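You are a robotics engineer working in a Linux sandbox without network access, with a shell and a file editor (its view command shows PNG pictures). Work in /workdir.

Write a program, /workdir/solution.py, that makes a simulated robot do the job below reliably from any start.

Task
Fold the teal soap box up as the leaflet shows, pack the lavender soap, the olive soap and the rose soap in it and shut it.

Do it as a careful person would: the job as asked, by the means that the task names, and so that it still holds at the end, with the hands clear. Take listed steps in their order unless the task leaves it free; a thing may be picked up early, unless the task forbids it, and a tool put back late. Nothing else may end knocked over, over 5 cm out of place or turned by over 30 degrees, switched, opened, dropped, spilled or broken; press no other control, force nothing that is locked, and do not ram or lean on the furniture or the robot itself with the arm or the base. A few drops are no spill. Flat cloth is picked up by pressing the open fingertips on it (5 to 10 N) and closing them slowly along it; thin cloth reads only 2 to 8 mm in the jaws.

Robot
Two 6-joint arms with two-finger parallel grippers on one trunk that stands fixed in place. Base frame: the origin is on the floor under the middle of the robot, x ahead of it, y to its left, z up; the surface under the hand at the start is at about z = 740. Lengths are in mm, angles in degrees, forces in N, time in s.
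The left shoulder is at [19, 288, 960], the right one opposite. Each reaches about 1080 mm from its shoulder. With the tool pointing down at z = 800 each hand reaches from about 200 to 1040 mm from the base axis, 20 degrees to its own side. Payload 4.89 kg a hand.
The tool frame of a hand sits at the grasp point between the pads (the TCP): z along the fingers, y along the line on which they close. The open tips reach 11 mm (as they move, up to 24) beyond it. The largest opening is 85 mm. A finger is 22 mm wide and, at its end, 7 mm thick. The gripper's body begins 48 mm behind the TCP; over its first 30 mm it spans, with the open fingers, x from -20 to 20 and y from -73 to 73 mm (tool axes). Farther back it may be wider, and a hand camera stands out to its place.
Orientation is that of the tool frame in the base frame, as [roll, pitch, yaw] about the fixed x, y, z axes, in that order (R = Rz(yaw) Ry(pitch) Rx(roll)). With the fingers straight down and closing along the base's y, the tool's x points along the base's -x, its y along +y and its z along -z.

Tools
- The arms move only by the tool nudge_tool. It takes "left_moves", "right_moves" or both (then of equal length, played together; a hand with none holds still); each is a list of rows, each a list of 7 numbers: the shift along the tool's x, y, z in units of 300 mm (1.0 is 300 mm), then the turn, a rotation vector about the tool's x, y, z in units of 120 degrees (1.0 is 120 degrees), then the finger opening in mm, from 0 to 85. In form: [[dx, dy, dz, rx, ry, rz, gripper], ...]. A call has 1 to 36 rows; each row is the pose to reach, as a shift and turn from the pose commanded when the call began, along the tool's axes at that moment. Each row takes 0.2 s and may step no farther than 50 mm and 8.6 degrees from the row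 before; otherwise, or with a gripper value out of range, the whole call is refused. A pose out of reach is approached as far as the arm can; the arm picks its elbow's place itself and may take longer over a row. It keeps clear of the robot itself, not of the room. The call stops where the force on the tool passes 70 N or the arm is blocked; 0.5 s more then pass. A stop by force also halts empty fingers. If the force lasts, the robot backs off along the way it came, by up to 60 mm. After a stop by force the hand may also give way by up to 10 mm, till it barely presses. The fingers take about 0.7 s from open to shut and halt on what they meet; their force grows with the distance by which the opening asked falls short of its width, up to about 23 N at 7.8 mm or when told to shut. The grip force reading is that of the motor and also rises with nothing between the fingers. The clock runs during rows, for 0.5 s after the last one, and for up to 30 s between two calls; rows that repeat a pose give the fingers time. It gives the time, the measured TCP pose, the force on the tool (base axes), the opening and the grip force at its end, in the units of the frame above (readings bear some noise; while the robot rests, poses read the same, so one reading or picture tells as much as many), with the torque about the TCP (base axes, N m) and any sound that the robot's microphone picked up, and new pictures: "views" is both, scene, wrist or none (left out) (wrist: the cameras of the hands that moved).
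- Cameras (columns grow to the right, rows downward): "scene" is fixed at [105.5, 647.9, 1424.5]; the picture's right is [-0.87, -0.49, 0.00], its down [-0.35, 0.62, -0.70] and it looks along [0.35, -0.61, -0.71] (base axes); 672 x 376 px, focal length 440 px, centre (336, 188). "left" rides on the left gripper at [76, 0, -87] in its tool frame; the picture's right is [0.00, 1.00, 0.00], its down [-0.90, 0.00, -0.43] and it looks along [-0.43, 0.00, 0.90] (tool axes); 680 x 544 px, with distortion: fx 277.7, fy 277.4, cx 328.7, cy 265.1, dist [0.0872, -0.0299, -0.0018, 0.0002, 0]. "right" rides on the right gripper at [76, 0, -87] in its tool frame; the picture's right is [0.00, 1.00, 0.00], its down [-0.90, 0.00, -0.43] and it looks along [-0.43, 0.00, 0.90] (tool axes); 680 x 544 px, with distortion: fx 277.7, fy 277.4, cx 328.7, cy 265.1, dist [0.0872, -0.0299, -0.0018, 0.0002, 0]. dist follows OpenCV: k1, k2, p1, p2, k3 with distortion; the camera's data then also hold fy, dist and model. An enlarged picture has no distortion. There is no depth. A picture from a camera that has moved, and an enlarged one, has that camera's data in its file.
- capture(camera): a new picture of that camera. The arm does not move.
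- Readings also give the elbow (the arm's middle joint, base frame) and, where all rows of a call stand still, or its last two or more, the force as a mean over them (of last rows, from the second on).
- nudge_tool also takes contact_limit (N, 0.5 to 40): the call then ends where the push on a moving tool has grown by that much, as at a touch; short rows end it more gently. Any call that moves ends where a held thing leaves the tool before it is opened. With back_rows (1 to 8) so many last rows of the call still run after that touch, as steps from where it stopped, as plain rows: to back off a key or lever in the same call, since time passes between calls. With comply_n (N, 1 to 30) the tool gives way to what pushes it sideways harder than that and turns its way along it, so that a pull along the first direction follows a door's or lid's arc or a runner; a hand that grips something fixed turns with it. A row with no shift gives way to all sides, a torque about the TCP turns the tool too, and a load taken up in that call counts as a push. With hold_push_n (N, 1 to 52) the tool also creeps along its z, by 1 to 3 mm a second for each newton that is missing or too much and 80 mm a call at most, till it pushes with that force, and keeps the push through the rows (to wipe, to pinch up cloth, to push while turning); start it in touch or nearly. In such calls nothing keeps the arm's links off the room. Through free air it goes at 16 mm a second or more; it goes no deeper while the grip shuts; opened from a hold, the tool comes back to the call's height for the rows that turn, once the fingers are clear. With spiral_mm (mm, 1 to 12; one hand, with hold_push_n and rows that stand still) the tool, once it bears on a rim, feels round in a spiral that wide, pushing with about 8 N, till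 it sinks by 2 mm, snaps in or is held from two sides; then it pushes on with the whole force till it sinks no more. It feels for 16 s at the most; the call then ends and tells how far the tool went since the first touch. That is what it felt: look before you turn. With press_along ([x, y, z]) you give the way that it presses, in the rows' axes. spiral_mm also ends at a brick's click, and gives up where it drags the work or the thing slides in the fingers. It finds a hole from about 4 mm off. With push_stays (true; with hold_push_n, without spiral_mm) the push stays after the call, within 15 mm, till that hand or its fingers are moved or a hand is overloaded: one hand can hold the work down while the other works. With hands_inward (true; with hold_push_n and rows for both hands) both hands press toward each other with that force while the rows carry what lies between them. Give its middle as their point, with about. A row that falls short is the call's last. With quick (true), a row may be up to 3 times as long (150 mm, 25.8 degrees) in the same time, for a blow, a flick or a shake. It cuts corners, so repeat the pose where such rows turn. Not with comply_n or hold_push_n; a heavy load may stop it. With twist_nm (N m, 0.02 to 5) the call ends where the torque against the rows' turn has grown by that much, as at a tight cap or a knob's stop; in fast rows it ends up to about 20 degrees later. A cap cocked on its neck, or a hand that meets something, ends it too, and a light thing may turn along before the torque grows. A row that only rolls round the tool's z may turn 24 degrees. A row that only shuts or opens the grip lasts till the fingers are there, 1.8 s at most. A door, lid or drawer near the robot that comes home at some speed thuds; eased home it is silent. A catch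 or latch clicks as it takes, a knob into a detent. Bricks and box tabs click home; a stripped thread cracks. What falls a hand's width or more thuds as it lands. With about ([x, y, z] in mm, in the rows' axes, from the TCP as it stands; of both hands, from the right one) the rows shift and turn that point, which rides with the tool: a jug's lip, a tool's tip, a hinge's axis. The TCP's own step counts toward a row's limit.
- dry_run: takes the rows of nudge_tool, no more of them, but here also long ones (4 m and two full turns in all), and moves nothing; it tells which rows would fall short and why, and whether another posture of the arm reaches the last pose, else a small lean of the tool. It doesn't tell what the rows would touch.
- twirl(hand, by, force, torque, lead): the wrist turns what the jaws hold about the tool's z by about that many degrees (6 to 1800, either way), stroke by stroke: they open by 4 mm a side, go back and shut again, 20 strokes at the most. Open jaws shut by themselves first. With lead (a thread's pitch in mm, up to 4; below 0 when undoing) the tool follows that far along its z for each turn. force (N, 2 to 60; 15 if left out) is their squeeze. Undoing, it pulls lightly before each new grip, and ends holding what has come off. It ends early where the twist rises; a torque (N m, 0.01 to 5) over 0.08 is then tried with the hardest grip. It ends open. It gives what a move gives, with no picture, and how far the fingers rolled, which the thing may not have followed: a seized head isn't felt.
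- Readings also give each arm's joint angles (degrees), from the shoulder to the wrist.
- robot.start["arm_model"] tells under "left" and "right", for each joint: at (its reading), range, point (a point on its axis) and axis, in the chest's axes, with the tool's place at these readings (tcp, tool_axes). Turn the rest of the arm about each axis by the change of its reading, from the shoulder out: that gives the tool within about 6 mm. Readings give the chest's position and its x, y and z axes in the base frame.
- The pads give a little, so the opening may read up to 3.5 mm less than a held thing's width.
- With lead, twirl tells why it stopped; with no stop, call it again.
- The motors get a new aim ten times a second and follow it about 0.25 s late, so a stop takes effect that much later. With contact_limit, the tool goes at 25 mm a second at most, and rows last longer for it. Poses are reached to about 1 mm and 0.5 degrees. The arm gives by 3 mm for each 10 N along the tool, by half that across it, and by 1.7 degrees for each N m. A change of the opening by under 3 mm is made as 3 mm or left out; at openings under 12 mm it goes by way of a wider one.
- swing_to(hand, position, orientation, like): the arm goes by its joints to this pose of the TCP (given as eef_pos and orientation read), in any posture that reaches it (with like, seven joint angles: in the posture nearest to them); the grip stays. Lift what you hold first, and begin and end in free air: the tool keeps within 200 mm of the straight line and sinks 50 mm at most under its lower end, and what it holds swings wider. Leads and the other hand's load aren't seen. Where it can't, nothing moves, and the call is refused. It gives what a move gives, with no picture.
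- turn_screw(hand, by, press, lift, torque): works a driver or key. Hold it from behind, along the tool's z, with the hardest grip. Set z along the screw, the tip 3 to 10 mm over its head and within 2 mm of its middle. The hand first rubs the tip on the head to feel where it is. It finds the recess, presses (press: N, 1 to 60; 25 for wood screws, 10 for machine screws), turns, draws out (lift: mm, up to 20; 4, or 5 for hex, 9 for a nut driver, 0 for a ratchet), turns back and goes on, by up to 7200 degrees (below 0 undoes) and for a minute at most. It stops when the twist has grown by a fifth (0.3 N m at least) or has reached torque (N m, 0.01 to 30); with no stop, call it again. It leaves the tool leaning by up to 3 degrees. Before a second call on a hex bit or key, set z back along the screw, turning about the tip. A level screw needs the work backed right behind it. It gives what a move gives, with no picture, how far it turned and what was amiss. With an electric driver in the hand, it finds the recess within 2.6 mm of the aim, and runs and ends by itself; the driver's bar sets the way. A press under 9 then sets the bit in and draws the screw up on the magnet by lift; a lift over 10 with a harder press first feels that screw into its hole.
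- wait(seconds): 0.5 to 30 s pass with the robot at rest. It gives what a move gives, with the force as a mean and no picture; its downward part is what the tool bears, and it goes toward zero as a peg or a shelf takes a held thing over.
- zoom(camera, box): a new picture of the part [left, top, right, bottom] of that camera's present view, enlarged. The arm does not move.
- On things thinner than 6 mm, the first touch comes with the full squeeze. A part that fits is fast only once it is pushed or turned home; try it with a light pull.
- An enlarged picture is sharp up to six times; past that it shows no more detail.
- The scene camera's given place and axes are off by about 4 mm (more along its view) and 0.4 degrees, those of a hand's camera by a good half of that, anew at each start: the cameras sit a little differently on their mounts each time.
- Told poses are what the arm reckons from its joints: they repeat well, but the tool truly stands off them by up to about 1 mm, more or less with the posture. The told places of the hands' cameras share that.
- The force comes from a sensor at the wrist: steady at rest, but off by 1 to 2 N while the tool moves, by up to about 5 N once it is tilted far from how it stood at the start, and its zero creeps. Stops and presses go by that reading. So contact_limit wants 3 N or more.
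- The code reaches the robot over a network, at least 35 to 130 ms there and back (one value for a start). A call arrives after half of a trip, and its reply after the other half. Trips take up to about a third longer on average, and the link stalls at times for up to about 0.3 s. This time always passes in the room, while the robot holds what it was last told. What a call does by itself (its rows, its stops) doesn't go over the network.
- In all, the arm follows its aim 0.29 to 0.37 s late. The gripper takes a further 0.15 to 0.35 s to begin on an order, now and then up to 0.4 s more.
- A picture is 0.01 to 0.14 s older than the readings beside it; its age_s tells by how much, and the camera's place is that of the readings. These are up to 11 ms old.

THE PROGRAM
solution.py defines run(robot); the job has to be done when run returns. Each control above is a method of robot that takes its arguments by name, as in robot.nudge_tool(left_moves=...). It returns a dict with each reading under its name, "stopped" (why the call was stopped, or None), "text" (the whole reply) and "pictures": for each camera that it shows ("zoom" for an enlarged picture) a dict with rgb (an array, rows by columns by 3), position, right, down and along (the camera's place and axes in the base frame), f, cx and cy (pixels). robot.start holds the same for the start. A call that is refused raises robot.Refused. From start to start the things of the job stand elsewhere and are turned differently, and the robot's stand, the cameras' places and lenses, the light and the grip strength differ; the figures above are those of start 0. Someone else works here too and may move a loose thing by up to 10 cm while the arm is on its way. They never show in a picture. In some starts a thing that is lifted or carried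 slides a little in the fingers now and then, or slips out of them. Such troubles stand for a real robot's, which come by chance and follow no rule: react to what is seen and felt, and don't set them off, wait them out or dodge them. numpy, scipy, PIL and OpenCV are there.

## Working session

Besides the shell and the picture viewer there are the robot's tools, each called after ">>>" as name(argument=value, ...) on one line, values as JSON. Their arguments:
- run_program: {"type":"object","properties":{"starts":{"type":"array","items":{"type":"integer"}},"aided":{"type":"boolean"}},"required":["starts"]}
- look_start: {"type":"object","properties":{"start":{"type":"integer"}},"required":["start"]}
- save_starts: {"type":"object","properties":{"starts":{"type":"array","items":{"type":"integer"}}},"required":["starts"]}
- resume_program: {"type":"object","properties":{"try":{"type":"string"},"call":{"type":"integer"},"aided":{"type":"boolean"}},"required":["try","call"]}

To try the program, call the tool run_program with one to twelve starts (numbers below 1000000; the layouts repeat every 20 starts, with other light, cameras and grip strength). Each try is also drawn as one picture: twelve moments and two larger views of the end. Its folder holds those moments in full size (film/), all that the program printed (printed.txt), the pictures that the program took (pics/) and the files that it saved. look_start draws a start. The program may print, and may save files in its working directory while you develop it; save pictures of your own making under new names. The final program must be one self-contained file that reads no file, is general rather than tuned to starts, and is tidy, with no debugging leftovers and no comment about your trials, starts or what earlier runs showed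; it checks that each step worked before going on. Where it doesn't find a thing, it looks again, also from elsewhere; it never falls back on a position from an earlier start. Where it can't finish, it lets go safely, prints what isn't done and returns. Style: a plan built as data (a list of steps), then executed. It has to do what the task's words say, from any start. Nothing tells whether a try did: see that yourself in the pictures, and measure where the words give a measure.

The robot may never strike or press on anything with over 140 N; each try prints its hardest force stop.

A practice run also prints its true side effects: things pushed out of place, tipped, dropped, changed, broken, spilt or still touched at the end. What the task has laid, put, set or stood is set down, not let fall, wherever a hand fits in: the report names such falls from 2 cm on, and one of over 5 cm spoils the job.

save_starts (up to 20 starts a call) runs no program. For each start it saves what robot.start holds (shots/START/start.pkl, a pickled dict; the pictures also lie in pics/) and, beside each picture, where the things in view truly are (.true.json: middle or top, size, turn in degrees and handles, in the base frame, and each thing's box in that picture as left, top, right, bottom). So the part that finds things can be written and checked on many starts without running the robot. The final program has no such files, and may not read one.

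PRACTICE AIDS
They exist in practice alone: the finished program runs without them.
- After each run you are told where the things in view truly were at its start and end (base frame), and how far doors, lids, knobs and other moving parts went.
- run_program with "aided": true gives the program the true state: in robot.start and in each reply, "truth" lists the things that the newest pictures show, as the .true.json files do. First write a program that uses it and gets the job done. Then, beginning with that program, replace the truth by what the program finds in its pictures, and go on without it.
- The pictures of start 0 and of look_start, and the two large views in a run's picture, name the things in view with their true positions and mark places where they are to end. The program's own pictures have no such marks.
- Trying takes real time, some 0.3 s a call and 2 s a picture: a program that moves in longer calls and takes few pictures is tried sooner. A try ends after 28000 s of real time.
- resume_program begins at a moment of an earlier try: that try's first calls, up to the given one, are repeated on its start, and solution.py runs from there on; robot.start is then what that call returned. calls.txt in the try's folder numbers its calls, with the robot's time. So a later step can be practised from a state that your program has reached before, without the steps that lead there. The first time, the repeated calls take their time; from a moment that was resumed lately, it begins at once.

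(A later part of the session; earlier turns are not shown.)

```bash
cd /workdir && cat src/e_steps.py
```

```text
# ---------------------------------------------------------------- the job's state, and looking

AGREEMENT = 0.62


class Job:
    def __init__(self, robot):
        self.rig, self.box = Rig(robot), Box()
        self.room, self.soaps = None, {}

    def park(self, *hands):
        """Take hands up to where they are clear of the box and their cameras overlook it."""
        rig, angles = self.rig, self.box.angles
        rig.frame = self.box.pose
        for hand in hands:
            if rig.tip(hand)[2] < 100:
                rig.lift(hand, 110)
        lid_raised = angles["back wall"] > 15
        away = {"left": 290 if angles["inner wall"] > 60 and not lid_raised else 200, "right": -160}
        height = {"left": 280 if lid_raised else 230, "right": 230}
        rig.move_both({hand: [Way((0, away[hand], height[hand]), crosswise(hand, 15))] for hand in hands},
                      step=40, rest=2)

    def adopt(self, box, views):
        if box.agreement(views) < AGREEMENT:
            raise Trouble("the box does not look as expected")
        self.box.become(box)
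        self.rig.frame = box.pose

    def look(self, *hands, crease=None):
        """Fit the box to new pictures and measure a crease that has just been worked on."""
        views = [self.rig.view(hand) for hand in hands]
        box = self.box.varied()
        if crease:
            box = box.measured(views, crease)
        box.fit(views)
        self.adopt(box, views)
        return views

    def find_box(self, *creases):
        """Search for the box when it may have moved, and measure creases that are in doubt."""
        self.park(*HANDS)
        views = [self.rig.view(hand) for hand in HANDS]
        box = search_box(self.box, views).measured(views, *creases)
        if box.agreement(views) < 0.8:
            views += self.overview((self.box.pose[0],))
            box = search_box(box, views).measured(views, *creases)
            self.park(*HANDS)
        self.adopt(box, views)
        self.note_soaps(views)

    def note_soaps(self, views):
        spotted = {name: spot_soap(name, views) for name in SOAPS}
        self.soaps.update({name: pose for name, pose in spotted.items() if pose is not None})
        return spotted

    def overview(self, stations):
        """Pictures from high over the table, with the hands at these distances from the robot."""
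        rig, views = self.rig, []
        rig.frame = BASE_FRAME
        rig.move_both({hand: [Way((*rig.tip(hand)[:2], 450))] for hand in HANDS}, step=40)
        for x in stations:
            rig.move_both({"left": [Way((x, 260, 450), fingers_down())],
                           "right": [Way((x, -200, 450), fingers_down())]}, step=40, rest=2)
            views += [rig.view(hand) for hand in HANDS]
        return views

    def hold(self, hand, x, y, lean=25, force=28):
        """Pin the box to the table with one hand's fingertips."""
        rig = self.rig
        here = rig.tip(hand)
        if here[2] < 20 and np.linalg.norm(here[:2] - (x, y)) < 8:
            return rig.press(hand, force)
        height = 25 if here[2] < 20 and np.linalg.norm(here[:2] - (x, y)) < 50 else 100
        if here[2] < height:
            rig.lift(hand, height)
        rig.move(hand, Way((x, y, height), crosswise(hand, lean), 0))
        if rig.feel(hand, Way((x, y, 4 + lean / 6)), limit=7, step=5) and rig.tip(hand)[2] > 14:
            raise Trouble("something lies where the box is to be held")
        rig.press(hand, force)


def survey(job):
    """Find the blank, the soaps and the free table, and calibrate the cameras on the blank."""
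    rig, box = job.rig, job.box
    rig.mounts.update({hand: np.zeros(6) for hand in HANDS})
    views = job.overview((440, 640))
    box.become(search_box(box, views))
    if box.agreement(views) < 0.3:
        raise Trouble("the blank is not to be seen")
    rig.frame = box.pose
    rig.move_both({hand: [Way((40, 30 + 190 * OWN_SIDE[hand], 280), fingers_down())] for hand in HANDS},
                  step=40, rest=2)
    views += [rig.view(hand) for hand in HANDS]
    job.park(*HANDS)
    views += [rig.view(hand) for hand in HANDS]
    box.fit(views, leeway=50, mounts=rig.mounts)
    if min(box.agreement(views[:4]), box.agreement(views[4:])) < 0.7:
        raise Trouble("the pictures of the blank disagree")
    job.note_soaps(views)
    job.room = Room(views, box, job.soaps)


def make_room(job, *stages):
    """Slide the box under two fingertips to where the hands can get at its edges."""
    rig, box, room = job.rig, job.box, job.room
    spots = {"right": -35, "left": 200}

    def shortfall(pose, margin):
        return sum(room.shortfall(needs, pose[:2], pose[2], job.soaps.values(), margin) * weight
                   for needs, weight in zip(stages, (1, 0.2))) + 0.3 * max(abs(pose[2]) - 15, 0)

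    job.find_box()
    for _ in range(5):
        goal = room.best_place(box, stages, job.soaps.values())
        if shortfall(box.pose, 3) <= shortfall(goal, 3) + 1:
            break
        rig.move("left", Way((0, 290, 230), crosswise("left")))
        for hand, y in spots.items():
            job.hold(hand, 0, y, lean=0, force=DRAG_FORCE)
            log("   hold", rig.tip(hand), rig.force(hand))
        heights = {hand: rig.tip(hand)[2] for hand in HANDS}
        # The card lags behind the fingertips, so they go a little beyond the goal.
        lag = np.clip(0.3 * (goal - box.pose), (-15, -15, -6), (15, 15, 6))
        rig.frame = goal + lag + (0, 0, np.clip(3 * lag[2], -2, 2))
        rig.move_both({hand: [Way((0, y, heights[hand]), crosswise(hand))] for hand, y in spots.items()},
                      step=6, rest=2, hold_push_n=DRAG_FORCE, may_stop=True)
        log("   drag",goal,rig.force("left"),rig.force("right"),rig.tip("left"),rig.tip("right"))
        job.find_box(); log("   got",box.pose,np.array([room.shortfall(n, box.pose[:2], box.pose[2], job.soaps.values()) for n in stages]))
    if room.shortfall(stages[0], box.pose[:2], box.pose[2], job.soaps.values()) > 8:
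        raise Trouble("there is no room to work round the box")


DRAG_FORCE = 12


# ---------------------------------------------------------------- folding

# The section of two shut fingertips across their pads: (out from the middle, up from the tip).
TIP_SECTION = np.array([(0, 0), (6, 0), (11, 6), (12.5, 9)])
SET_PER_DEGREE = 0.63
CREASE_SECONDS = 8


def section(origin, out):
    """Turns (distance out from a crease, height) into a point of the box frame."""
    return lambda distance, height: np.array([*np.add(origin, np.multiply(out, distance)), height])


def prise(rig, hand, at, length, axes, angle, push=12.0, linger=0):
    """Lift a flat panel off the table by pushing on its cut edge along the arc that it takes."""
    outward = at(1, 0) - at(0, 0)
    rig.move(hand, Way(at(length + 14, 90), axes, 0), Way(at(length + 14, 30)))
    heights = (10, 6, 3, 2, 1, 0, -1, -2, -3, -4, -5)
    touched = rig.feel(hand, *(Way(at(length + 14, height)) for height in heights), step=5)
    floor = rig.tip(hand)[2]
    if not touched or floor > 1.8:
        raise Trouble("the table beside the panel is not where it should be")
    aim = length + 4
    rig.move(hand, Way(at(length + 9, floor)), Way(at(aim, floor - 0.7)), step=1.5, rest=2)
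    for _ in range(6):
        missing = push - rig.force(hand) @ outward
        if missing < 1.5:
            break
        aim -= np.clip(missing / 2.6, 0.6, 2.5)
        rig.move(hand, Way(at(aim, floor - 0.7)), step=1.5, rest=2)
    else:
        raise Trouble("the panel's edge is not felt")
    edge = (rig.tip(hand) - at(0, 0)) @ outward
    log("   edge %.1f floor %.1f aim %.1f"%(edge-length,floor,aim-length),rig.force(hand))

    def arc(angle, overlap):
        cos, sin = polar(angle)
        return Way(at(edge - length + (length - overlap) * cos, floor + (length - overlap) * sin))

    rig.move(hand, *(arc(a, edge - aim) for a in np.arange(2.5, angle + 1, 2.5)), rest=2)
    log("   arc",rig.force(hand))
    if linger:
        rig.wait(linger)
    rig.move(hand, *map(arc, np.linspace(angle, 10, 8), np.linspace(edge - aim, -8, 8)),
             Way(at(length + 22, 8)), step=8)


def behind_panel(at, length, angle):
    """The way of the shut fingers that holds a panel at that angle from outside."""
    along, normal = polar(angle), polar(angle - 90)
    if angle <= 90:
        return Way(at(12.5 + length * along[0] + HALF_CARD * along[1], max(1, length * along[1] - 16.6)))
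    corners = TIP_SECTION[1:] * (-1, 1)
    contact = (0, HALF_CARD) + (length - 11.5) * along + HALF_CARD * normal
    return Way(at(*(contact - corners[np.argmin(corners @ normal)])))


def push_over(rig, hand, at, length, axes, angle, linger):
    """Push a panel that already stands off the table to that angle, and let it spring back."""
    if rig.tip(hand)[2] > 30:
        rig.move(hand, Way(at(length + 22, 90), axes, 0), Way(at(length + 22, 8)))
    rig.move(hand, Way(at(length + 22, 1)), *(behind_panel(at, length, a) for a in np.linspace(15, angle, 20)),
             step=8, rest=2)
    if linger:
        rig.wait(linger)
    rig.move(hand, *(behind_panel(at, length, a) for a in np.linspace(angle, 0.4 * angle, 8)), step=12)


def stand_up(job, name, station, axes, bend, wanted, linger=CREASE_SECONDS):
    """Overbend a panel with the left hand until it rests within the wanted range of angles."""
    panel = PANELS[name]
    at = section(panel.hinge + station * np.abs(panel.out[::-1]), panel.out)
    length = ((panel.outline - panel.hinge) @ panel.out).max()
    for _ in range(4):
        if job.box.angles[name] >= wanted[0]:
            break
        if job.box.angles[name] < 17:
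            prise(job.rig, "left", at, length, axes, 60, linger=3)
        push_over(job.rig, "left", at, length, axes, bend, linger)
        job.park("left")
        job.look("left", crease=name)
        short = wanted[0] - job.box.angles[name]
        if 0 < short < 25:
            bend = min(bend + (short + 2) / SET_PER_DEGREE, 172)
    if not wanted[0] - 3 <= job.box.angles[name] <= wanted[1]:
        raise Trouble(f"the {name} rests at {job.box.angles[name]:.0f} degrees")


def fold_side(job, end):
    job.hold("right", -20 * ENDS[end], -30)
    job.look("left")
    job.box.angles.update({f"{end} front ear": -14.0, f"{end} back ear": -14.0})
    stand_up(job, f"{end} side", 10, crosswise("left"), 160, (85, 96))


def fold_ear(job, end, row):
    """Sweep an ear inward with one finger and pinch it toward its side to set the crease."""
    rig, name = job.rig, f"{end} {row} ear"
    hand = "left" if row == "back" else "right"
    sign, row_sign = ENDS[end], OWN_SIDE[hand]

    def way(pad, along, opening, height=12):
        return Way((sign * (101.5 + pad + opening / 2), row_sign * (68.2 + along), height),
                   crosswise(hand, 8), opening)

    if rig.tip(hand)[2] < 100:
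        job.park(hand)
    job.hold(OTHER[hand], -20 * sign, -30 * row_sign)
    job.look(hand, crease=name)
    gap = 22
    for _ in range(3):
        if job.box.angles[name] >= 80:
            break
        outside = 30 + 0.9 * max(0, -job.box.angles[name])
        rig.move(hand, way(outside, 36, 0, 90), way(outside, 36, 0))
        rig.move(hand, way(10, 36, 0), way(-8, 32, 20), way(-20, 22, 40), way(-28, 10, 55), way(-30, -5, 55),
                 way(-28, -18, 55), way(-24, -28, 50), step=6)
        rig.move(hand, *map(way, np.linspace(-24, 2 - gap, 5)[1:], [-28] * 4, np.linspace(50, gap, 5)[1:]), rest=3)
        rig.wait(CREASE_SECONDS)
        rig.move(hand, way(-24, -26, 34), way(-30, -15, 42), way(-32, 0, 48), way(-32, 15, 50), way(-30, 30, 50),
                 step=8)
        job.park(hand)
        job.look(hand, crease=name)
        gap -= 3 if job.box.angles[name] > 60 else 0
    if not 75 <= job.box.angles[name] <= 108:
        raise Trouble(f"the {name} rests at {job.box.angles[name]:.0f} degrees")


def raise_front_wall(job):
    """Crease the top of the front wall, then push the wall upright by the panel beyond it."""
    rig, box = job.rig, job.box
    job.hold("left", 0, 0)
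    job.look("right")
    if box.angles["front wall"] + box.angles["wall top"] < 17:
        prise(rig, "right", section((0, -119), (0, -1)), 48, fingers_down(), 65, push=14, linger=CREASE_SECONDS)
        rig.lift("right", 60)

    def way(distance, height):
        return Way((0, -81 - distance, height - 5.5), crosswise("right", 30), 0)

    def arc(angles):
        return [way(*(60.5 * polar(angle) + (0, HALF_CARD))) for angle in angles]

    rig.move("right", way(113, 50), way(108, 12))
    rig.move("right", way(88, 12), way(73, 16), *arc(np.linspace(24, 105, 11)), step=5, rest=2)
    rig.wait(CREASE_SECONDS)
    rig.move("right", *arc((90, 75, 60, 45)), way(68, 50), step=10)
    job.park(*HANDS)
    box.angles.update({"wall top": 27.0, "inner wall": 4.0})
    job.look(*HANDS, crease="front wall")
    if not 35 < box.angles["front wall"] < 75:
        raise Trouble("the front wall has not come up")


def tuck_inner_wall(job):
    """Roll the inner wall over the ears with one finger while the other backs the front wall."""
    rig, box = job.rig, job.box

    def finger(front, top, inner, distance):
        normal = polar(270 - front - top - inner)
        contact = ((-71.5, HALF_CARD) + 45.1 * polar(180 - front) + 6.6 * polar(180 - front - top)
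                   + distance * polar(180 - front - top - inner) + HALF_CARD * normal)
        return contact - TIP_SECTION[np.argmin(TIP_SECTION @ normal)]

    def way(spot, opening=48):
        return Way((0, spot[0] - opening / 2, spot[1]), fingers_down(), opening)

    def pinching(inner):
        spot = finger(90, 90, inner, 28 + inner / 90 * 8)
        return way(spot, spot[0] + 73 + 8 * max(0, (50 - inner) / 30))

    job.hold("left", 0, 45, lean=32)
    job.look("right")
    front, top, inner = (box.angles[name] for name in ("front wall", "wall top", "inner wall"))
    y, z = finger(min(35, front - 12), top, inner, 28)
    rig.move("right", way((y - 10, 130)), way((y - 10, z)))
    rig.move("right", *(way(finger(a, top + a / 8, inner + 5, 29)) for a in np.linspace(45, 90, 7)), step=5, rest=2)
    rig.move("right", *(way(finger(90, b, inner + 8, 28)) for b in np.linspace(top + 17, 90, 6)), step=4, rest=2)
    rig.move("right", *map(pinching, np.linspace(inner + 18, 70, 6)), step=2, rest=3)
    # The tabs now scrape over the base: a fresh, low pinch that does not bear down lets them pass.
    for _ in range(3):
        rig.move("right", way((-48, 12), 27), way((-48, 7.5), 27), step=2, rest=3)
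        for y, z, opening in ((-53, 8, 21), (-57, 9, 17), (-61, 10, 12), (-65, 10.5, 8), (-68.2, 10, 0)):
            rig.move("right", way((y, z), opening), step=2, rest=3)
        tucked = rig.gap("right") < 11.5
        log("   tuck gap", rig.gap("right"), rig.force("right"))
        rig.move("right", way((-53, 10), 30), rest=4)
        if tucked:
            break
    job.park("right")
    if not tucked:
        raise Trouble("the inner wall has not gone in")
    box.angles.update({"front wall": 90.0, "wall top": 77.0, "inner wall": 102.0,
                       **{f"{end} {part}": 89.5 for end in ENDS for part in ("side", "front ear")}})
    job.look("right")


def click_tabs(job):
    """Press the top of the front wall until both tabs have clicked into their slots."""
    rig = job.rig
    for x, force in ((0, 20), (-55, 28), (55, 28), (0, 40)):
        rig.move("right", Way((x, -68, 90), crosswise("right"), 0), Way((x, -68, 55)))
        rig.press("right", force, stays=False, rest=12)
        rig.lift("right", 90)
        if rig.clicks >= 2:
            break
    job.box.angles.update({"front wall": 89.5, "wall top": 87.0, "inner wall": 92.0})
    job.park(*HANDS)
    job.look(*HANDS)
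    if rig.clicks < 2:
        raise Trouble("the tabs have not clicked home")


def fold_wing(job, end):
    job.hold("right", -15 * ENDS[end], 135)
    job.look("left")
    stand_up(job, f"{end} wing", 200, crosswise("left"), 160, (88, 104))


def crease_flap(job):
    """The flap is only bent to a right angle: what spring is left in it holds the lid shut."""
    job.hold("right", 15, 135)
    job.look("left")
    stand_up(job, "flap", 0, fingers_down(), 92, (35, 65), linger=0)


def under_lid(back, lid, distance, lean):
    """The way of the left fingertips against the lid's outer face, that far from its crease."""
    normal = polar(back + lid - 90)
    stand_off = HALF_CARD + 4 + 7 * abs(polar(-lean) @ normal) - 4 * (polar(90 - lean) @ normal)
    spot = (71.5, HALF_CARD) + 45.2 * polar(back) + distance * polar(back + lid) + stand_off * normal
    return Way((0, *spot), crosswise("left", lean), 0)


def raise_lid(lid):
    """The ways that take the lid, from behind, up to where the back wall stands."""
    return [Way((0, 300, 45), crosswise("left", 45), 0), Way((0, 255, 42)),
            *(under_lid(back, lid + 3, 108, np.interp(back + lid, (45, 90, 130), (45, 25, 42)))
              for back in np.linspace(30, 90, 9))]


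def raise_back_wall(job):
    """Lift the lid by a wing, then push it upright from behind to set the back wall's crease."""
    rig, box = job.rig, job.box
    hinge = np.array([0, 71.5, HALF_CARD])

    def at_wing(angle, opening, pull=0.0, off=0.0):
        tilt = turn((1, 0, 0), angle)
        axes = tilt @ crosswise("left", 32)
        return Way(hinge + tilt @ ((-97, 198 + pull, 16) - hinge) - off * axes[:, 2], axes, opening)

    job.hold("right", 0, -15)
    job.look("left")
    now = box.angles["back wall"]
    if now < 20:
        rig.move("left", at_wing(now, 20, off=110), at_wing(now, 20))
        rig.move("left", at_wing(now, 0), rest=4)
        try:
            rig.move("left", *(at_wing(angle, 0, pull=1) for angle in np.linspace(now + 4, 58, 12)), rest=2)
            rig.wait(6)
            rig.move("left", *(at_wing(angle, 0, pull=0.5) for angle in np.linspace(54, 28, 6)), rest=1)
        finally:
            rig.move("left", Way(opening=20), rest=3)
            rig.move("left", Way(rig.tip("left") - 70 * rig.axes("left")[:, 2]))
        job.park("left")
        job.look("left", crease="back wall")
        if box.angles["back wall"] < 20:
            raise Trouble("the lid has not come up")
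    rig.move("left", raise_lid(0)[0])
    rig.move("left", *raise_lid(0)[1:], under_lid(90, 8, 108, 24), step=10, rest=2)
    rig.wait(CREASE_SECONDS)
    rig.move("left", *raise_lid(0)[::-1], step=15)
    job.park(*HANDS)
    job.look(*HANDS, crease="back wall")
    if box.angles["back wall"] < 35:
        raise Trouble("the back wall has not come up")
```

```bash
cd /workdir && cat src/f_pack.py src/g_plan.py dev/harness.py dev/all.py dev/mk.sh dev/last.sh dev/res.py dev/off.py dev/ed.py
```

```text
# ---------------------------------------------------------------- packing

# A grip in the soap's frame: spin 90 takes it by its length, spin 0 by its width.
Grip = namedtuple("Grip", "tip axes span")
FLOOR = 2 * HALF_CARD


def relative(pose, frame):
    """A soap's pose in that frame, with the smaller of the two turns that describe it."""
    return np.array([*(pose[:2] - frame[:2]) @ turn(UP, frame[2])[:2, :2], (pose[2] - frame[2] + 90) % 180 - 90])


def slot_pose(box, slot):
    return np.array([*placed((slot, 1.5), box.pose), box.pose[2] + 90])


def in_box(box, pose):
    return (np.abs(relative(pose, box.pose)[:2]) < (100, 68)).all()


def obstacles(job, name):
    """Points on the box and on the other soaps, in the base frame with heights from the table."""
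    rim = box_rim(job.box, job.box.pose)
    others = [soap_outline(pose) for other, pose in job.soaps.items() if other != name]
    return np.vstack([rim, (rim * (1, 1, 0.5))[rim[:, 2] < 50],
                      *(np.c_[outline, np.full(len(outline), SOAP_SIZE[2] + FLOOR)] for outline in others)])


def locate_soap(job, name):
    """Bring the open right hand over a soap and look, until it is seen to lie still there."""
    rig = job.rig
    for _ in range(6):
        if name not in job.soaps:
            job.park(*HANDS)
            job.note_soaps([rig.view(hand) for hand in HANDS])
        if name not in job.soaps:
            job.note_soaps(job.overview((380, 520, 660)))
            job.park(*HANDS)
            continue
        expected = job.soaps.pop(name)
        rig.frame = np.array([*expected[:2], job.box.pose[2]])
        lean = np.clip((12 - Room.from_pedestals(expected[:2])) / LEAN_REACH, 0, 30)
        outward = np.subtract(expected[:2], PEDESTALS[1])
        tilt = turn(np.cross(UP, (*outward / np.linalg.norm(outward), 0)) @ turn(UP, rig.frame[2]), lean)
        rig.move("right", Way((0, 0, 140), tilt @ fingers_down(), 82), step=35, rest=2)
        seen = job.note_soaps([rig.view("right")])[name]
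        if seen is not None and np.linalg.norm(seen[:2] - expected[:2]) < 20:
            return seen
    raise Trouble(f"the {name} soap is not to be found")


def choose_grip(job, name, pose, bottom):
    """The plainest grip for which the open hand has room: upright and by the length if it can be."""
    spin_to_base = turn(UP, pose[2])
    points = (obstacles(job, name) - (*pose[:2], 0)) @ spin_to_base
    camera_side = placed((-1, -0.3), (0, 0, job.box.pose[2] - pose[2]))
    choices = []
    for (spin, span), pitch, height in product(((90, SOAP_SIZE[0]), (0, SOAP_SIZE[1])), range(-30, 31, 10), (2, 6)):
        axes = max((fingers_down(spin + flip) for flip in (0, 180)), key=lambda axes: axes[:2, 0] @ camera_side)
        axes = axes @ turn((0, 1, 0), pitch)
        tip = (bottom + height + 11 * abs(polar(pitch)[1])) * UP
        across, along, beyond = ((points - tip) @ axes).T
        clear = np.max([np.abs(across) - np.interp(-beyond, (37, 59), (11, 20)), beyond,
                        np.abs(along) - span / 2 - 6 - np.interp(-beyond, (0, 6, 37, 45), (7, 12.5, 13, 30))], 0).min()
        wrist = pose[:2] - (spin_to_base @ axes[:, 2])[:2] * np.degrees(LEAN_REACH)
        room = min(clear, Room.from_pedestals(wrist), 2)
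        choices.append((10 * room - abs(pitch) / 5 - height / 2 + spin / 9, Grip(tip, axes, span)))
    return max(choices, key=lambda choice: choice[0])[1]


def free_place(job, name, pose):
    """A place on the table near that pose at which a soap can be taken in any way."""
    places = grid(MAP_X[::3], MAP_Y[::3]).reshape(-1, 2)
    places = places[np.linalg.norm(places - pose[:2], axis=1) < 330]
    crowding = np.linalg.norm(places[:, None] - obstacles(job, name)[None, ::4, :2], axis=2).min(1)
    room = np.min([crowding - 85, job.room.from_tall(places) - 100, Room.from_pedestals(places) - 20,
                   places[:, 0] - job.room.edge - 70, -(places - job.box.pose[:2]) @ polar(job.box.pose[2] + 90)], 0)
    best = np.argmax(10 * np.minimum(room, 0) - np.linalg.norm(places - pose[:2], axis=1))
    return np.array([*places[best], pose[2]])


def with_soap(grip, pose, rise=0.0, opening=None):
    """The way of the hand, in the base frame, for a soap at that pose and so much above its bed."""
    spin = turn(UP, pose[2])
    return Way((*pose[:2], 0) + spin @ grip.tip + rise * UP, spin @ grip.axes, opening)


def carry_ways(job, name, grip, start, goal):
    """Ways that keep a soap as low as the things between its two places allow."""
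    points = obstacles(job, name)
    poses = np.linspace(start, goal, 2 + int(np.linalg.norm(goal[:2] - start[:2]) / 15))
    tops = [points[Room.from_soaps(points[:, :2], [pose]) < 18, 2].max(initial=0) for pose in poses]
    return [with_soap(grip, pose, top + 11) for pose, top in zip(poses, maximum_filter1d(tops, 3))]


def lower(rig):
    """Lower what the right hand holds until it rests.  Gives the height of the fingertips."""
    x, y, _ = rig.tip("right")
    rig.feel("right", Way((x, y, -2)), limit=5, step=4)
    return rig.tip("right")[2]


def release(rig, opening):
    rig.move("right", Way(opening=opening), rest=3)
    rig.lift("right", 70)


def move_soap(job, name, pose, slot):
    """Take a soap to its slot or, if it cannot be taken by its length, to a free place."""
    rig, box = job.rig, job.box
    grip = choose_grip(job, name, pose, FLOOR * in_box(box, pose))
    goal = slot_pose(box, slot)
    facing = np.degrees(np.arctan2(-grip.axes[1, 0], -grip.axes[0, 0]))
    goal[2] = pose[2] + (box.pose[2] - pose[2] - facing + 180) % 360 - 180
    if grip.span != SOAP_SIZE[0] or grip.axes[2, 2] > -0.99:
        goal = free_place(job, name, pose)
    ways = carry_ways(job, name, grip, pose, goal)
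    log("   grip",pose,grip.tip,grip.span,"%.2f"%grip.axes[2,2],goal)

    def holds():
        return abs(rig.gap("right") - grip.span) < 5

    rig.frame = BASE_FRAME
    rig.move("right", with_soap(grip, pose, 100, grip.span + 13), with_soap(grip, pose, 55), step=35)
    if rig.feel("right", with_soap(grip, pose, 1), limit=6, step=5):
        log("   blocked",rig.tip("right"))
        return rig.lift("right", 100)
    rig.move("right", with_soap(grip, pose, opening=grip.span - 8), rest=5)
    log("   held",rig.gap("right"),rig.force("right"))
    if holds():
        rig.move("right", *ways, rest=1, may_stop=True)
        log("   carried",rig.gap("right"),rig.force("right"),rig.tip("right"),rig.reply["stopped"])
    if holds() and lower(rig) > grip.tip[2] + 15:
        log("   high",rig.tip("right"))
        rig.move("right", *ways[::-1], may_stop=True)
        lower(rig)
    log("   down",rig.tip("right")[2])
    job.soaps[name] = np.array([*rig.tip("right")[:2], goal[2]])
    release(rig, grip.span + 8)


def pack(job, name, slot):
    """Put a soap in its slot; one that slips, or lands askew, is looked for and taken again."""
    for _ in range(7):
        job.park("right")
        job.note_soaps(job.look(*HANDS))
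        pose = locate_soap(job, name)
        off = relative(pose, slot_pose(job.box, slot))
        log("   soap",off)
        if (np.abs(off) < (11, 6, 7)).all():
            return
        move_soap(job, name, pose, slot)
    raise Trouble(f"the {name} soap does not get to its place")


SLOTS = dict(zip(SOAPS, (-57, 0, 57)))


def check_soaps(job):
    for name, slot in SLOTS.items():
        pack(job, name, slot)


# ---------------------------------------------------------------- shutting

LID_TOP = 47.9


def shut(job):
    """Bring the lid down with the left hand while the right steers the flap in behind the front wall."""
    rig, box = job.rig, job.box

    def lid_at(rise):
        return under_lid(90.5, 89.5 - rise, 64 + rise / 10, 42)

    def guide(y, height):
        return Way((0, y - 11, height), crosswise("right"), 0)

    job.park(*HANDS)
    job.look(*HANDS)
    rig.move("right", Way((0, -62, 100), crosswise("right", 40), 0), Way((0, -61, 57)))
    rig.press("right", 20)
    lid = max(box.angles["lid"], 0)
    rig.move("left", raise_lid(lid)[0])
    rig.move("left", *raise_lid(lid)[1:], under_lid(90.5, max(lid, 12), 95, 32), under_lid(90.5, max(lid, 24), 75, 40),
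             lid_at(min(55, 90 - lid)), lid_at(45), step=10, rest=2)
    peek(job, "45")
    rig.lift("right", 75)
    rig.move("right", Way((0, -125, 80)), guide(-105, 80))
    rig.move("left", lid_at(38), lid_at(32), lid_at(27), step=5, rest=2)
    peek(job, "27")
    rig.move("right", guide(-85, 72), guide(-70, 65), guide(-59, 60), step=6, rest=2)
    peek(job, "tuck")
    rig.move_both({"left": [lid_at(23), lid_at(19)], "right": [guide(-59, 51), guide(-59, 50.5)]}, step=2, rest=2)
    peek(job, "19")
    rig.move("left", lid_at(15), lid_at(11), step=1.5, rest=2)
    peek(job, "11")
    rig.move("right", guide(-90, 60), Way((0, -130, 120)), step=10)
    peek(job, "off")
    rig.move("left", lid_at(5), lid_at(1.5), step=1.5, rest=3)
    peek(job, "0")
    rig.move("left", Way(rig.tip("left") + 10 * UP), step=3)
    box.angles.update({"back wall": 88.0, "lid": 92.0, "flap": 88.0})
    job.park(*HANDS)
    job.look(*HANDS)


def press_lid_flush(job):
    """Feel how high the front of the lid stands, and press it down until it stays level."""
    rig = job.rig
    for depth in (1.5, 3, 5, 7):
        rig.wait(6)
        rig.move("right", Way((0, -44, 120), crosswise("right"), 0), Way((0, -44, 75)))
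        touched = rig.feel("right", Way((0, -44, 58)), Way((0, -44, LID_TOP - 8)), limit=3, step=1.5)
        proud = rig.tip("right")[2] - LID_TOP
        peek(job, "proud %.1f"%proud)
        if touched and proud < 1.5:
            job.park(*HANDS)
            job.look(*HANDS)
            return
        rig.feel("right", Way((0, -44, LID_TOP - depth)), limit=15, step=1.5)
        rig.lift("right", 75)
    raise Trouble("the lid does not stay shut")


# ---------------------------------------------------------------- the plan

# creases are those in doubt when the step goes wrong; needs is the room it wants round the box.
Step = namedtuple("Step", "title action arguments creases needs", defaults=((), (), None))
FRONT = ("front wall", "wall top", "inner wall")
PLAN = [
    Step("look over the table", survey),
    Step("slide the blank to where there is room", make_room, (TRAY_NEEDS, LID_NEEDS)),
    *(Step(f"fold the {end} side up", fold_side, (end,), [f"{end} side"], TRAY_NEEDS) for end in ("far", "near")),
    *(Step(f"fold the {end} {row} ear in", fold_ear, (end, row), [f"{end} {row} ear"], TRAY_NEEDS)
      for end, row in (("near", "back"), ("far", "back"), ("far", "front"), ("near", "front"))),
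    Step("raise the front wall", raise_front_wall, (), FRONT[:2], TRAY_NEEDS),
    Step("tuck the inner wall in over the ears", tuck_inner_wall, (), FRONT),
    Step("click the tabs home", click_tabs),
    Step("make room for the work on the lid", make_room, (LID_NEEDS,)),
    *(Step(f"fold the {end} wing up", fold_wing, (end,), [f"{end} wing"], LID_NEEDS) for end in ("far", "near")),
    Step("crease the flap", crease_flap, (), ["flap"], LID_NEEDS),
    Step("raise the back wall", raise_back_wall, (), ["back wall"]),
    *(Step(f"pack the {name} soap", pack, (name, slot)) for name, slot in SLOTS.items()),
    Step("see that all soaps lie in their places", check_soaps),
    Step("shut the lid", shut, (), ["back wall", "lid", "flap"]),
    Step("press the lid flush", press_lid_flush, (), ["back wall", "lid"]),
]
ATTEMPTS = 4


def let_go(job):
    """Set down a soap that is held, release any card and take both hands up."""
    rig = job.rig
    rig.frame = job.box.pose
    for hand in HANDS:
        rig.aim[hand] = rig.measured(hand)
        if rig.gap(hand) > rig.opening[hand] + 1.5:
            if hand == "right" and rig.gap(hand) > SOAP_SIZE[1] - 5:
                lower(rig)
            rig.move(hand, Way(opening=min(rig.gap(hand) + 12, 85)), rest=4, may_stop=True)
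    for hand in HANDS:
        if rig.tip(hand)[2] < 180:
            rig.lift(hand, 200)


def recover(job, step):
    """Find out how things stand after a step has gone wrong."""
    let_go(job)
    if job.room:
        job.find_box(*step.creases)
    if step.needs and job.room.shortfall(step.needs, job.box.pose[:2], job.box.pose[2], job.soaps.values()) > 5:
        make_room(job, step.needs)


def carry_out(job, step):
    for attempt in range(ATTEMPTS):
        try:
            if attempt:
                recover(job, step)
            step.action(job, *step.arguments)
            return True
        except (Trouble, job.rig.robot.Refused) as trouble:
            print(f"{step.title}: {trouble}")
            log("TROUBLE", trouble)
    return False


def run(robot):
    job = Job(robot)
    for index, step in enumerate(PLAN):
        if not carry_out(job, step):
            try:
                let_go(job)
            except (Trouble, robot.Refused) as trouble:
                print(f"the hands could not be taken clear: {trouble}")
            print("Not done:", "; ".join(step.title for step in PLAN[index:]))
            return
    print("The box is folded, packed and shut.")

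import pickle, time, traceback
np.set_printoptions(precision=1, suppress=True, linewidth=200)
LOG = open('log.txt', 'w')
def log(*a): print(*a, file=LOG, flush=True)
def short(n): return n.replace('teal soap box ', '')
TRUE_NAMES = {'front wall':'front wall','wall top':'wall top','inner wall':'inner wall','back wall':'back wall','lid':'lid','lid flap':'flap'}
for e, w in (('near','left'),('far','right')):
    TRUE_NAMES.update({f'{w} side':f'{e} side', f'{w} front ear':f'{e} front ear', f'{w} back ear':f'{e} back ear', f'{w} lid wing':f'{e} wing'})
def abbr(n): return n if n in ('lid','flap') else ''.join(w[0] for w in n.split()) if n not in('front wall',) else 'FW'
def true_state(reply):
    T = {t['name']: t for t in reply.get('truth', [])}
    b = T.get('teal soap box'); pose = None
    ax = [np.array(t['axis']) for n, t in T.items() if n[14:] in ('back wall','lid','lid flap')] + [-np.array(t['axis']) for n, t in T.items() if n[14:] in ('front wall','inner wall','wall top')]
    if b: pose = np.array([*b['centre'][:2], np.degrees(np.arctan2(ax[0][1], ax[0][0])) if ax else b['yaw']])
    return pose, {TRUE_NAMES[short(n)]: t['now'] for n, t in T.items() if 'now' in t}, T

STATE = {'truth': {}, 'n': 0}
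_view = Rig.view
def _v(self, hand):
    r = self.robot.capture(camera=hand)
    STATE['last'] = r; STATE['n'] += 1
    pose, ang, T = true_state(r); STATE['truth'].update(ang)
    if pose is not None: STATE['pose'] = pose
    v = View(r['pictures'][hand], hand, self.mounts); v.true = (pose, ang, T)
    return v
Rig.view = _v
_look = Job.look
def _l(self, *hands, crease=None):
    before = (self.box.pose.copy(), dict(self.box.angles)); got = []
    keep = self.rig.view
    self.rig.view = lambda h: got.append(keep(h)) or got[-1]
    try: return _look(self, *hands, crease=crease)
    finally:
        del self.rig.view
        pickle.dump(dict(before=before, crease=crease, mounts=self.rig.mounts, views=[(v.hand, v.lens, v.true) for v in got], truth=dict(STATE['truth'])), open('look%03d.pkl' % STATE['n'], 'wb'))
        tr = STATE['truth']; A = self.box.angles
        ag = self.box.agreement(got); s = '  L%d %.2f' % (STATE['n'], ag); n0 = len(s)
        e = self.box.pose - STATE.get('pose', self.box.pose)
        if np.abs(e * (1, 1, 3)).max() > 1.7: s += ' e%s' % e
        if crease: s += ' %s=%.0f/%s' % (abbr(crease), A[crease], tr.get(crease))
        s += ' ' + ' '.join('%s%.0f/%.0f' % (abbr(n), A[n], tr[n]) for n in A if n != crease and n in tr and abs(A[n] - tr[n]) > 8 and any(n in v.true[1] for v in got))
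        if ag < 0.8 or len(s) > n0 + 1: log(s)
Job.look = _l
PEEK = True
def peek(job, tag, hand='right', only=('lid', 'flap', 'back wall')):
    if not PEEK: return
    g = job.rig; pose, ang, T = true_state(g.robot.capture(camera=hand))
    log('   ', tag, *['%s%s F%s' % (h[0], g.tip(h), g.force(h)) for h in HANDS], {abbr(n): ang.get(n) for n in only}, pose if pose is None else pose[:2])
_play = Rig.play
def _b(self, rows, **kw):
    try: return _play(self, rows, **kw)
    finally:
        extra = [l for l in self.reply['text'].split('\n') if not l.startswith(('clock', 'left_', 'right_', 'chest', 'left joints', 'right joints', 'stops so far', 'stopped'))]
        if extra: log('   text:', extra)
        st = self.reply['stopped']
        if st and 'changed by as much' not in st and 'held thing' not in st: log('   ', st[:110], [self.reply[h + '_joint angles'] for h in rows])
        for h in rows:
            f = np.linalg.norm(self.force(h))
            if f > 32 and 'hold_push_n' not in kw: log('    force', h, self.force(h), self.tip(h))
Rig.play = _b
def save_state(job, name):
    room = job.room and (job.room.edge, job.room.distances.astype(np.float16))
    pickle.dump((dict(pose=job.box.pose, angles=job.box.angles, room=room), job.soaps, job.rig.mounts, job.rig.opening), open(name, 'wb'))
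def load_job(robot):
    job = Job(robot)
    if 'SAVED' in globals():
        import base64, zlib
        b, job.soaps, m, job.rig.opening = pickle.loads(zlib.decompress(base64.b64decode(SAVED)))
        job.box.pose, job.box.angles = b['pose'], b['angles']; job.rig.mounts.update(m); job.rig.frame = job.box.pose
        if b.get('room'):
            job.room = Room.__new__(Room); job.room.edge, job.room.distances = b['room'][0], b['room'][1].astype(np.float32)
    return job
def dev_run(robot, first=0, last=99, job=None):
    job = job or load_job(robot)
    for i, step in enumerate(PLAN):
        if not first <= i <= last: continue
        log(i, step.action.__name__, 't%.1f' % job.rig.reply['clock'])
        save_state(job, 'state%02d.pkl' % i)
        try:
            if not carry_out(job, step): break
        except Exception: log(traceback.format_exc()); break
    else: save_state(job, 'state%02d.pkl' % (min(last, len(PLAN) - 1) + 1)); log('done t%.1f' % job.rig.reply['clock'])
    log('end', {abbr(n): a for n, a in STATE['truth'].items()})
    return job
def run(robot): dev_run(robot)
#!/bin/bash
cd /workdir; cat "$@" > solution.py; python3 -m py_compile solution.py
#!/bin/bash
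n=${1:-$(ls /workdir/runs | tail -1 | cut -c1-3)}
for d in /workdir/runs/${n}*; do echo "== $(basename $d)"; sed "s/  */ /g; s/'//g; s/\[ /[/g; s/np.float64//g" $d/log.txt | cut -c1-230; done
#!/usr/bin/env python3
# dev/res.py RUNDIR STEP -> writes dev/_state.py, prints the call to resume from
import sys,base64,zlib,re
run,step=sys.argv[1],int(sys.argv[2]); d='/workdir/runs/'+run
open('/workdir/dev/_state.py','w').write('SAVED=%r\n'%base64.b64encode(zlib.compress(open(d+'/state%02d.pkl'%step,'rb').read())).decode())
t=[float(m.group(1)) for l in open(d+'/log.txt') for m in [re.match(r'(?:%d .*|done) t([\d.]+)'%step,l)] if m][0]
calls=[l.split() for l in open(d+'/calls.txt') if l[0].isdigit()]
print(t,[ (c[0],c[1],c[3]) for c in calls if abs(float(c[1])-t)<1.2])
import sys,pickle,time,glob,os; sys.path.insert(0,'/workdir/dev')
exec(''.join(open(f).read() for f in sorted(glob.glob('/workdir/src/[a-d]_*.py'))))
from lay import truth,boxpose,rect
np.set_printoptions(precision=2,suppress=True,linewidth=200)

def sub(f, a, b, n=1):
    f='/workdir/src/'+f; s=open(f).read(); assert s.count(a)>=1, (f,a); open(f,'w').write(s.replace(a,b) if n==0 else s.replace(a,b,n))
def between(f, a, b, new):
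    f='/workdir/src/'+f; s=open(f).read(); i=s.index(a); j=s.index(b,i) if b else len(s); open(f,'w').write(s[:i]+new+s[j:])
```

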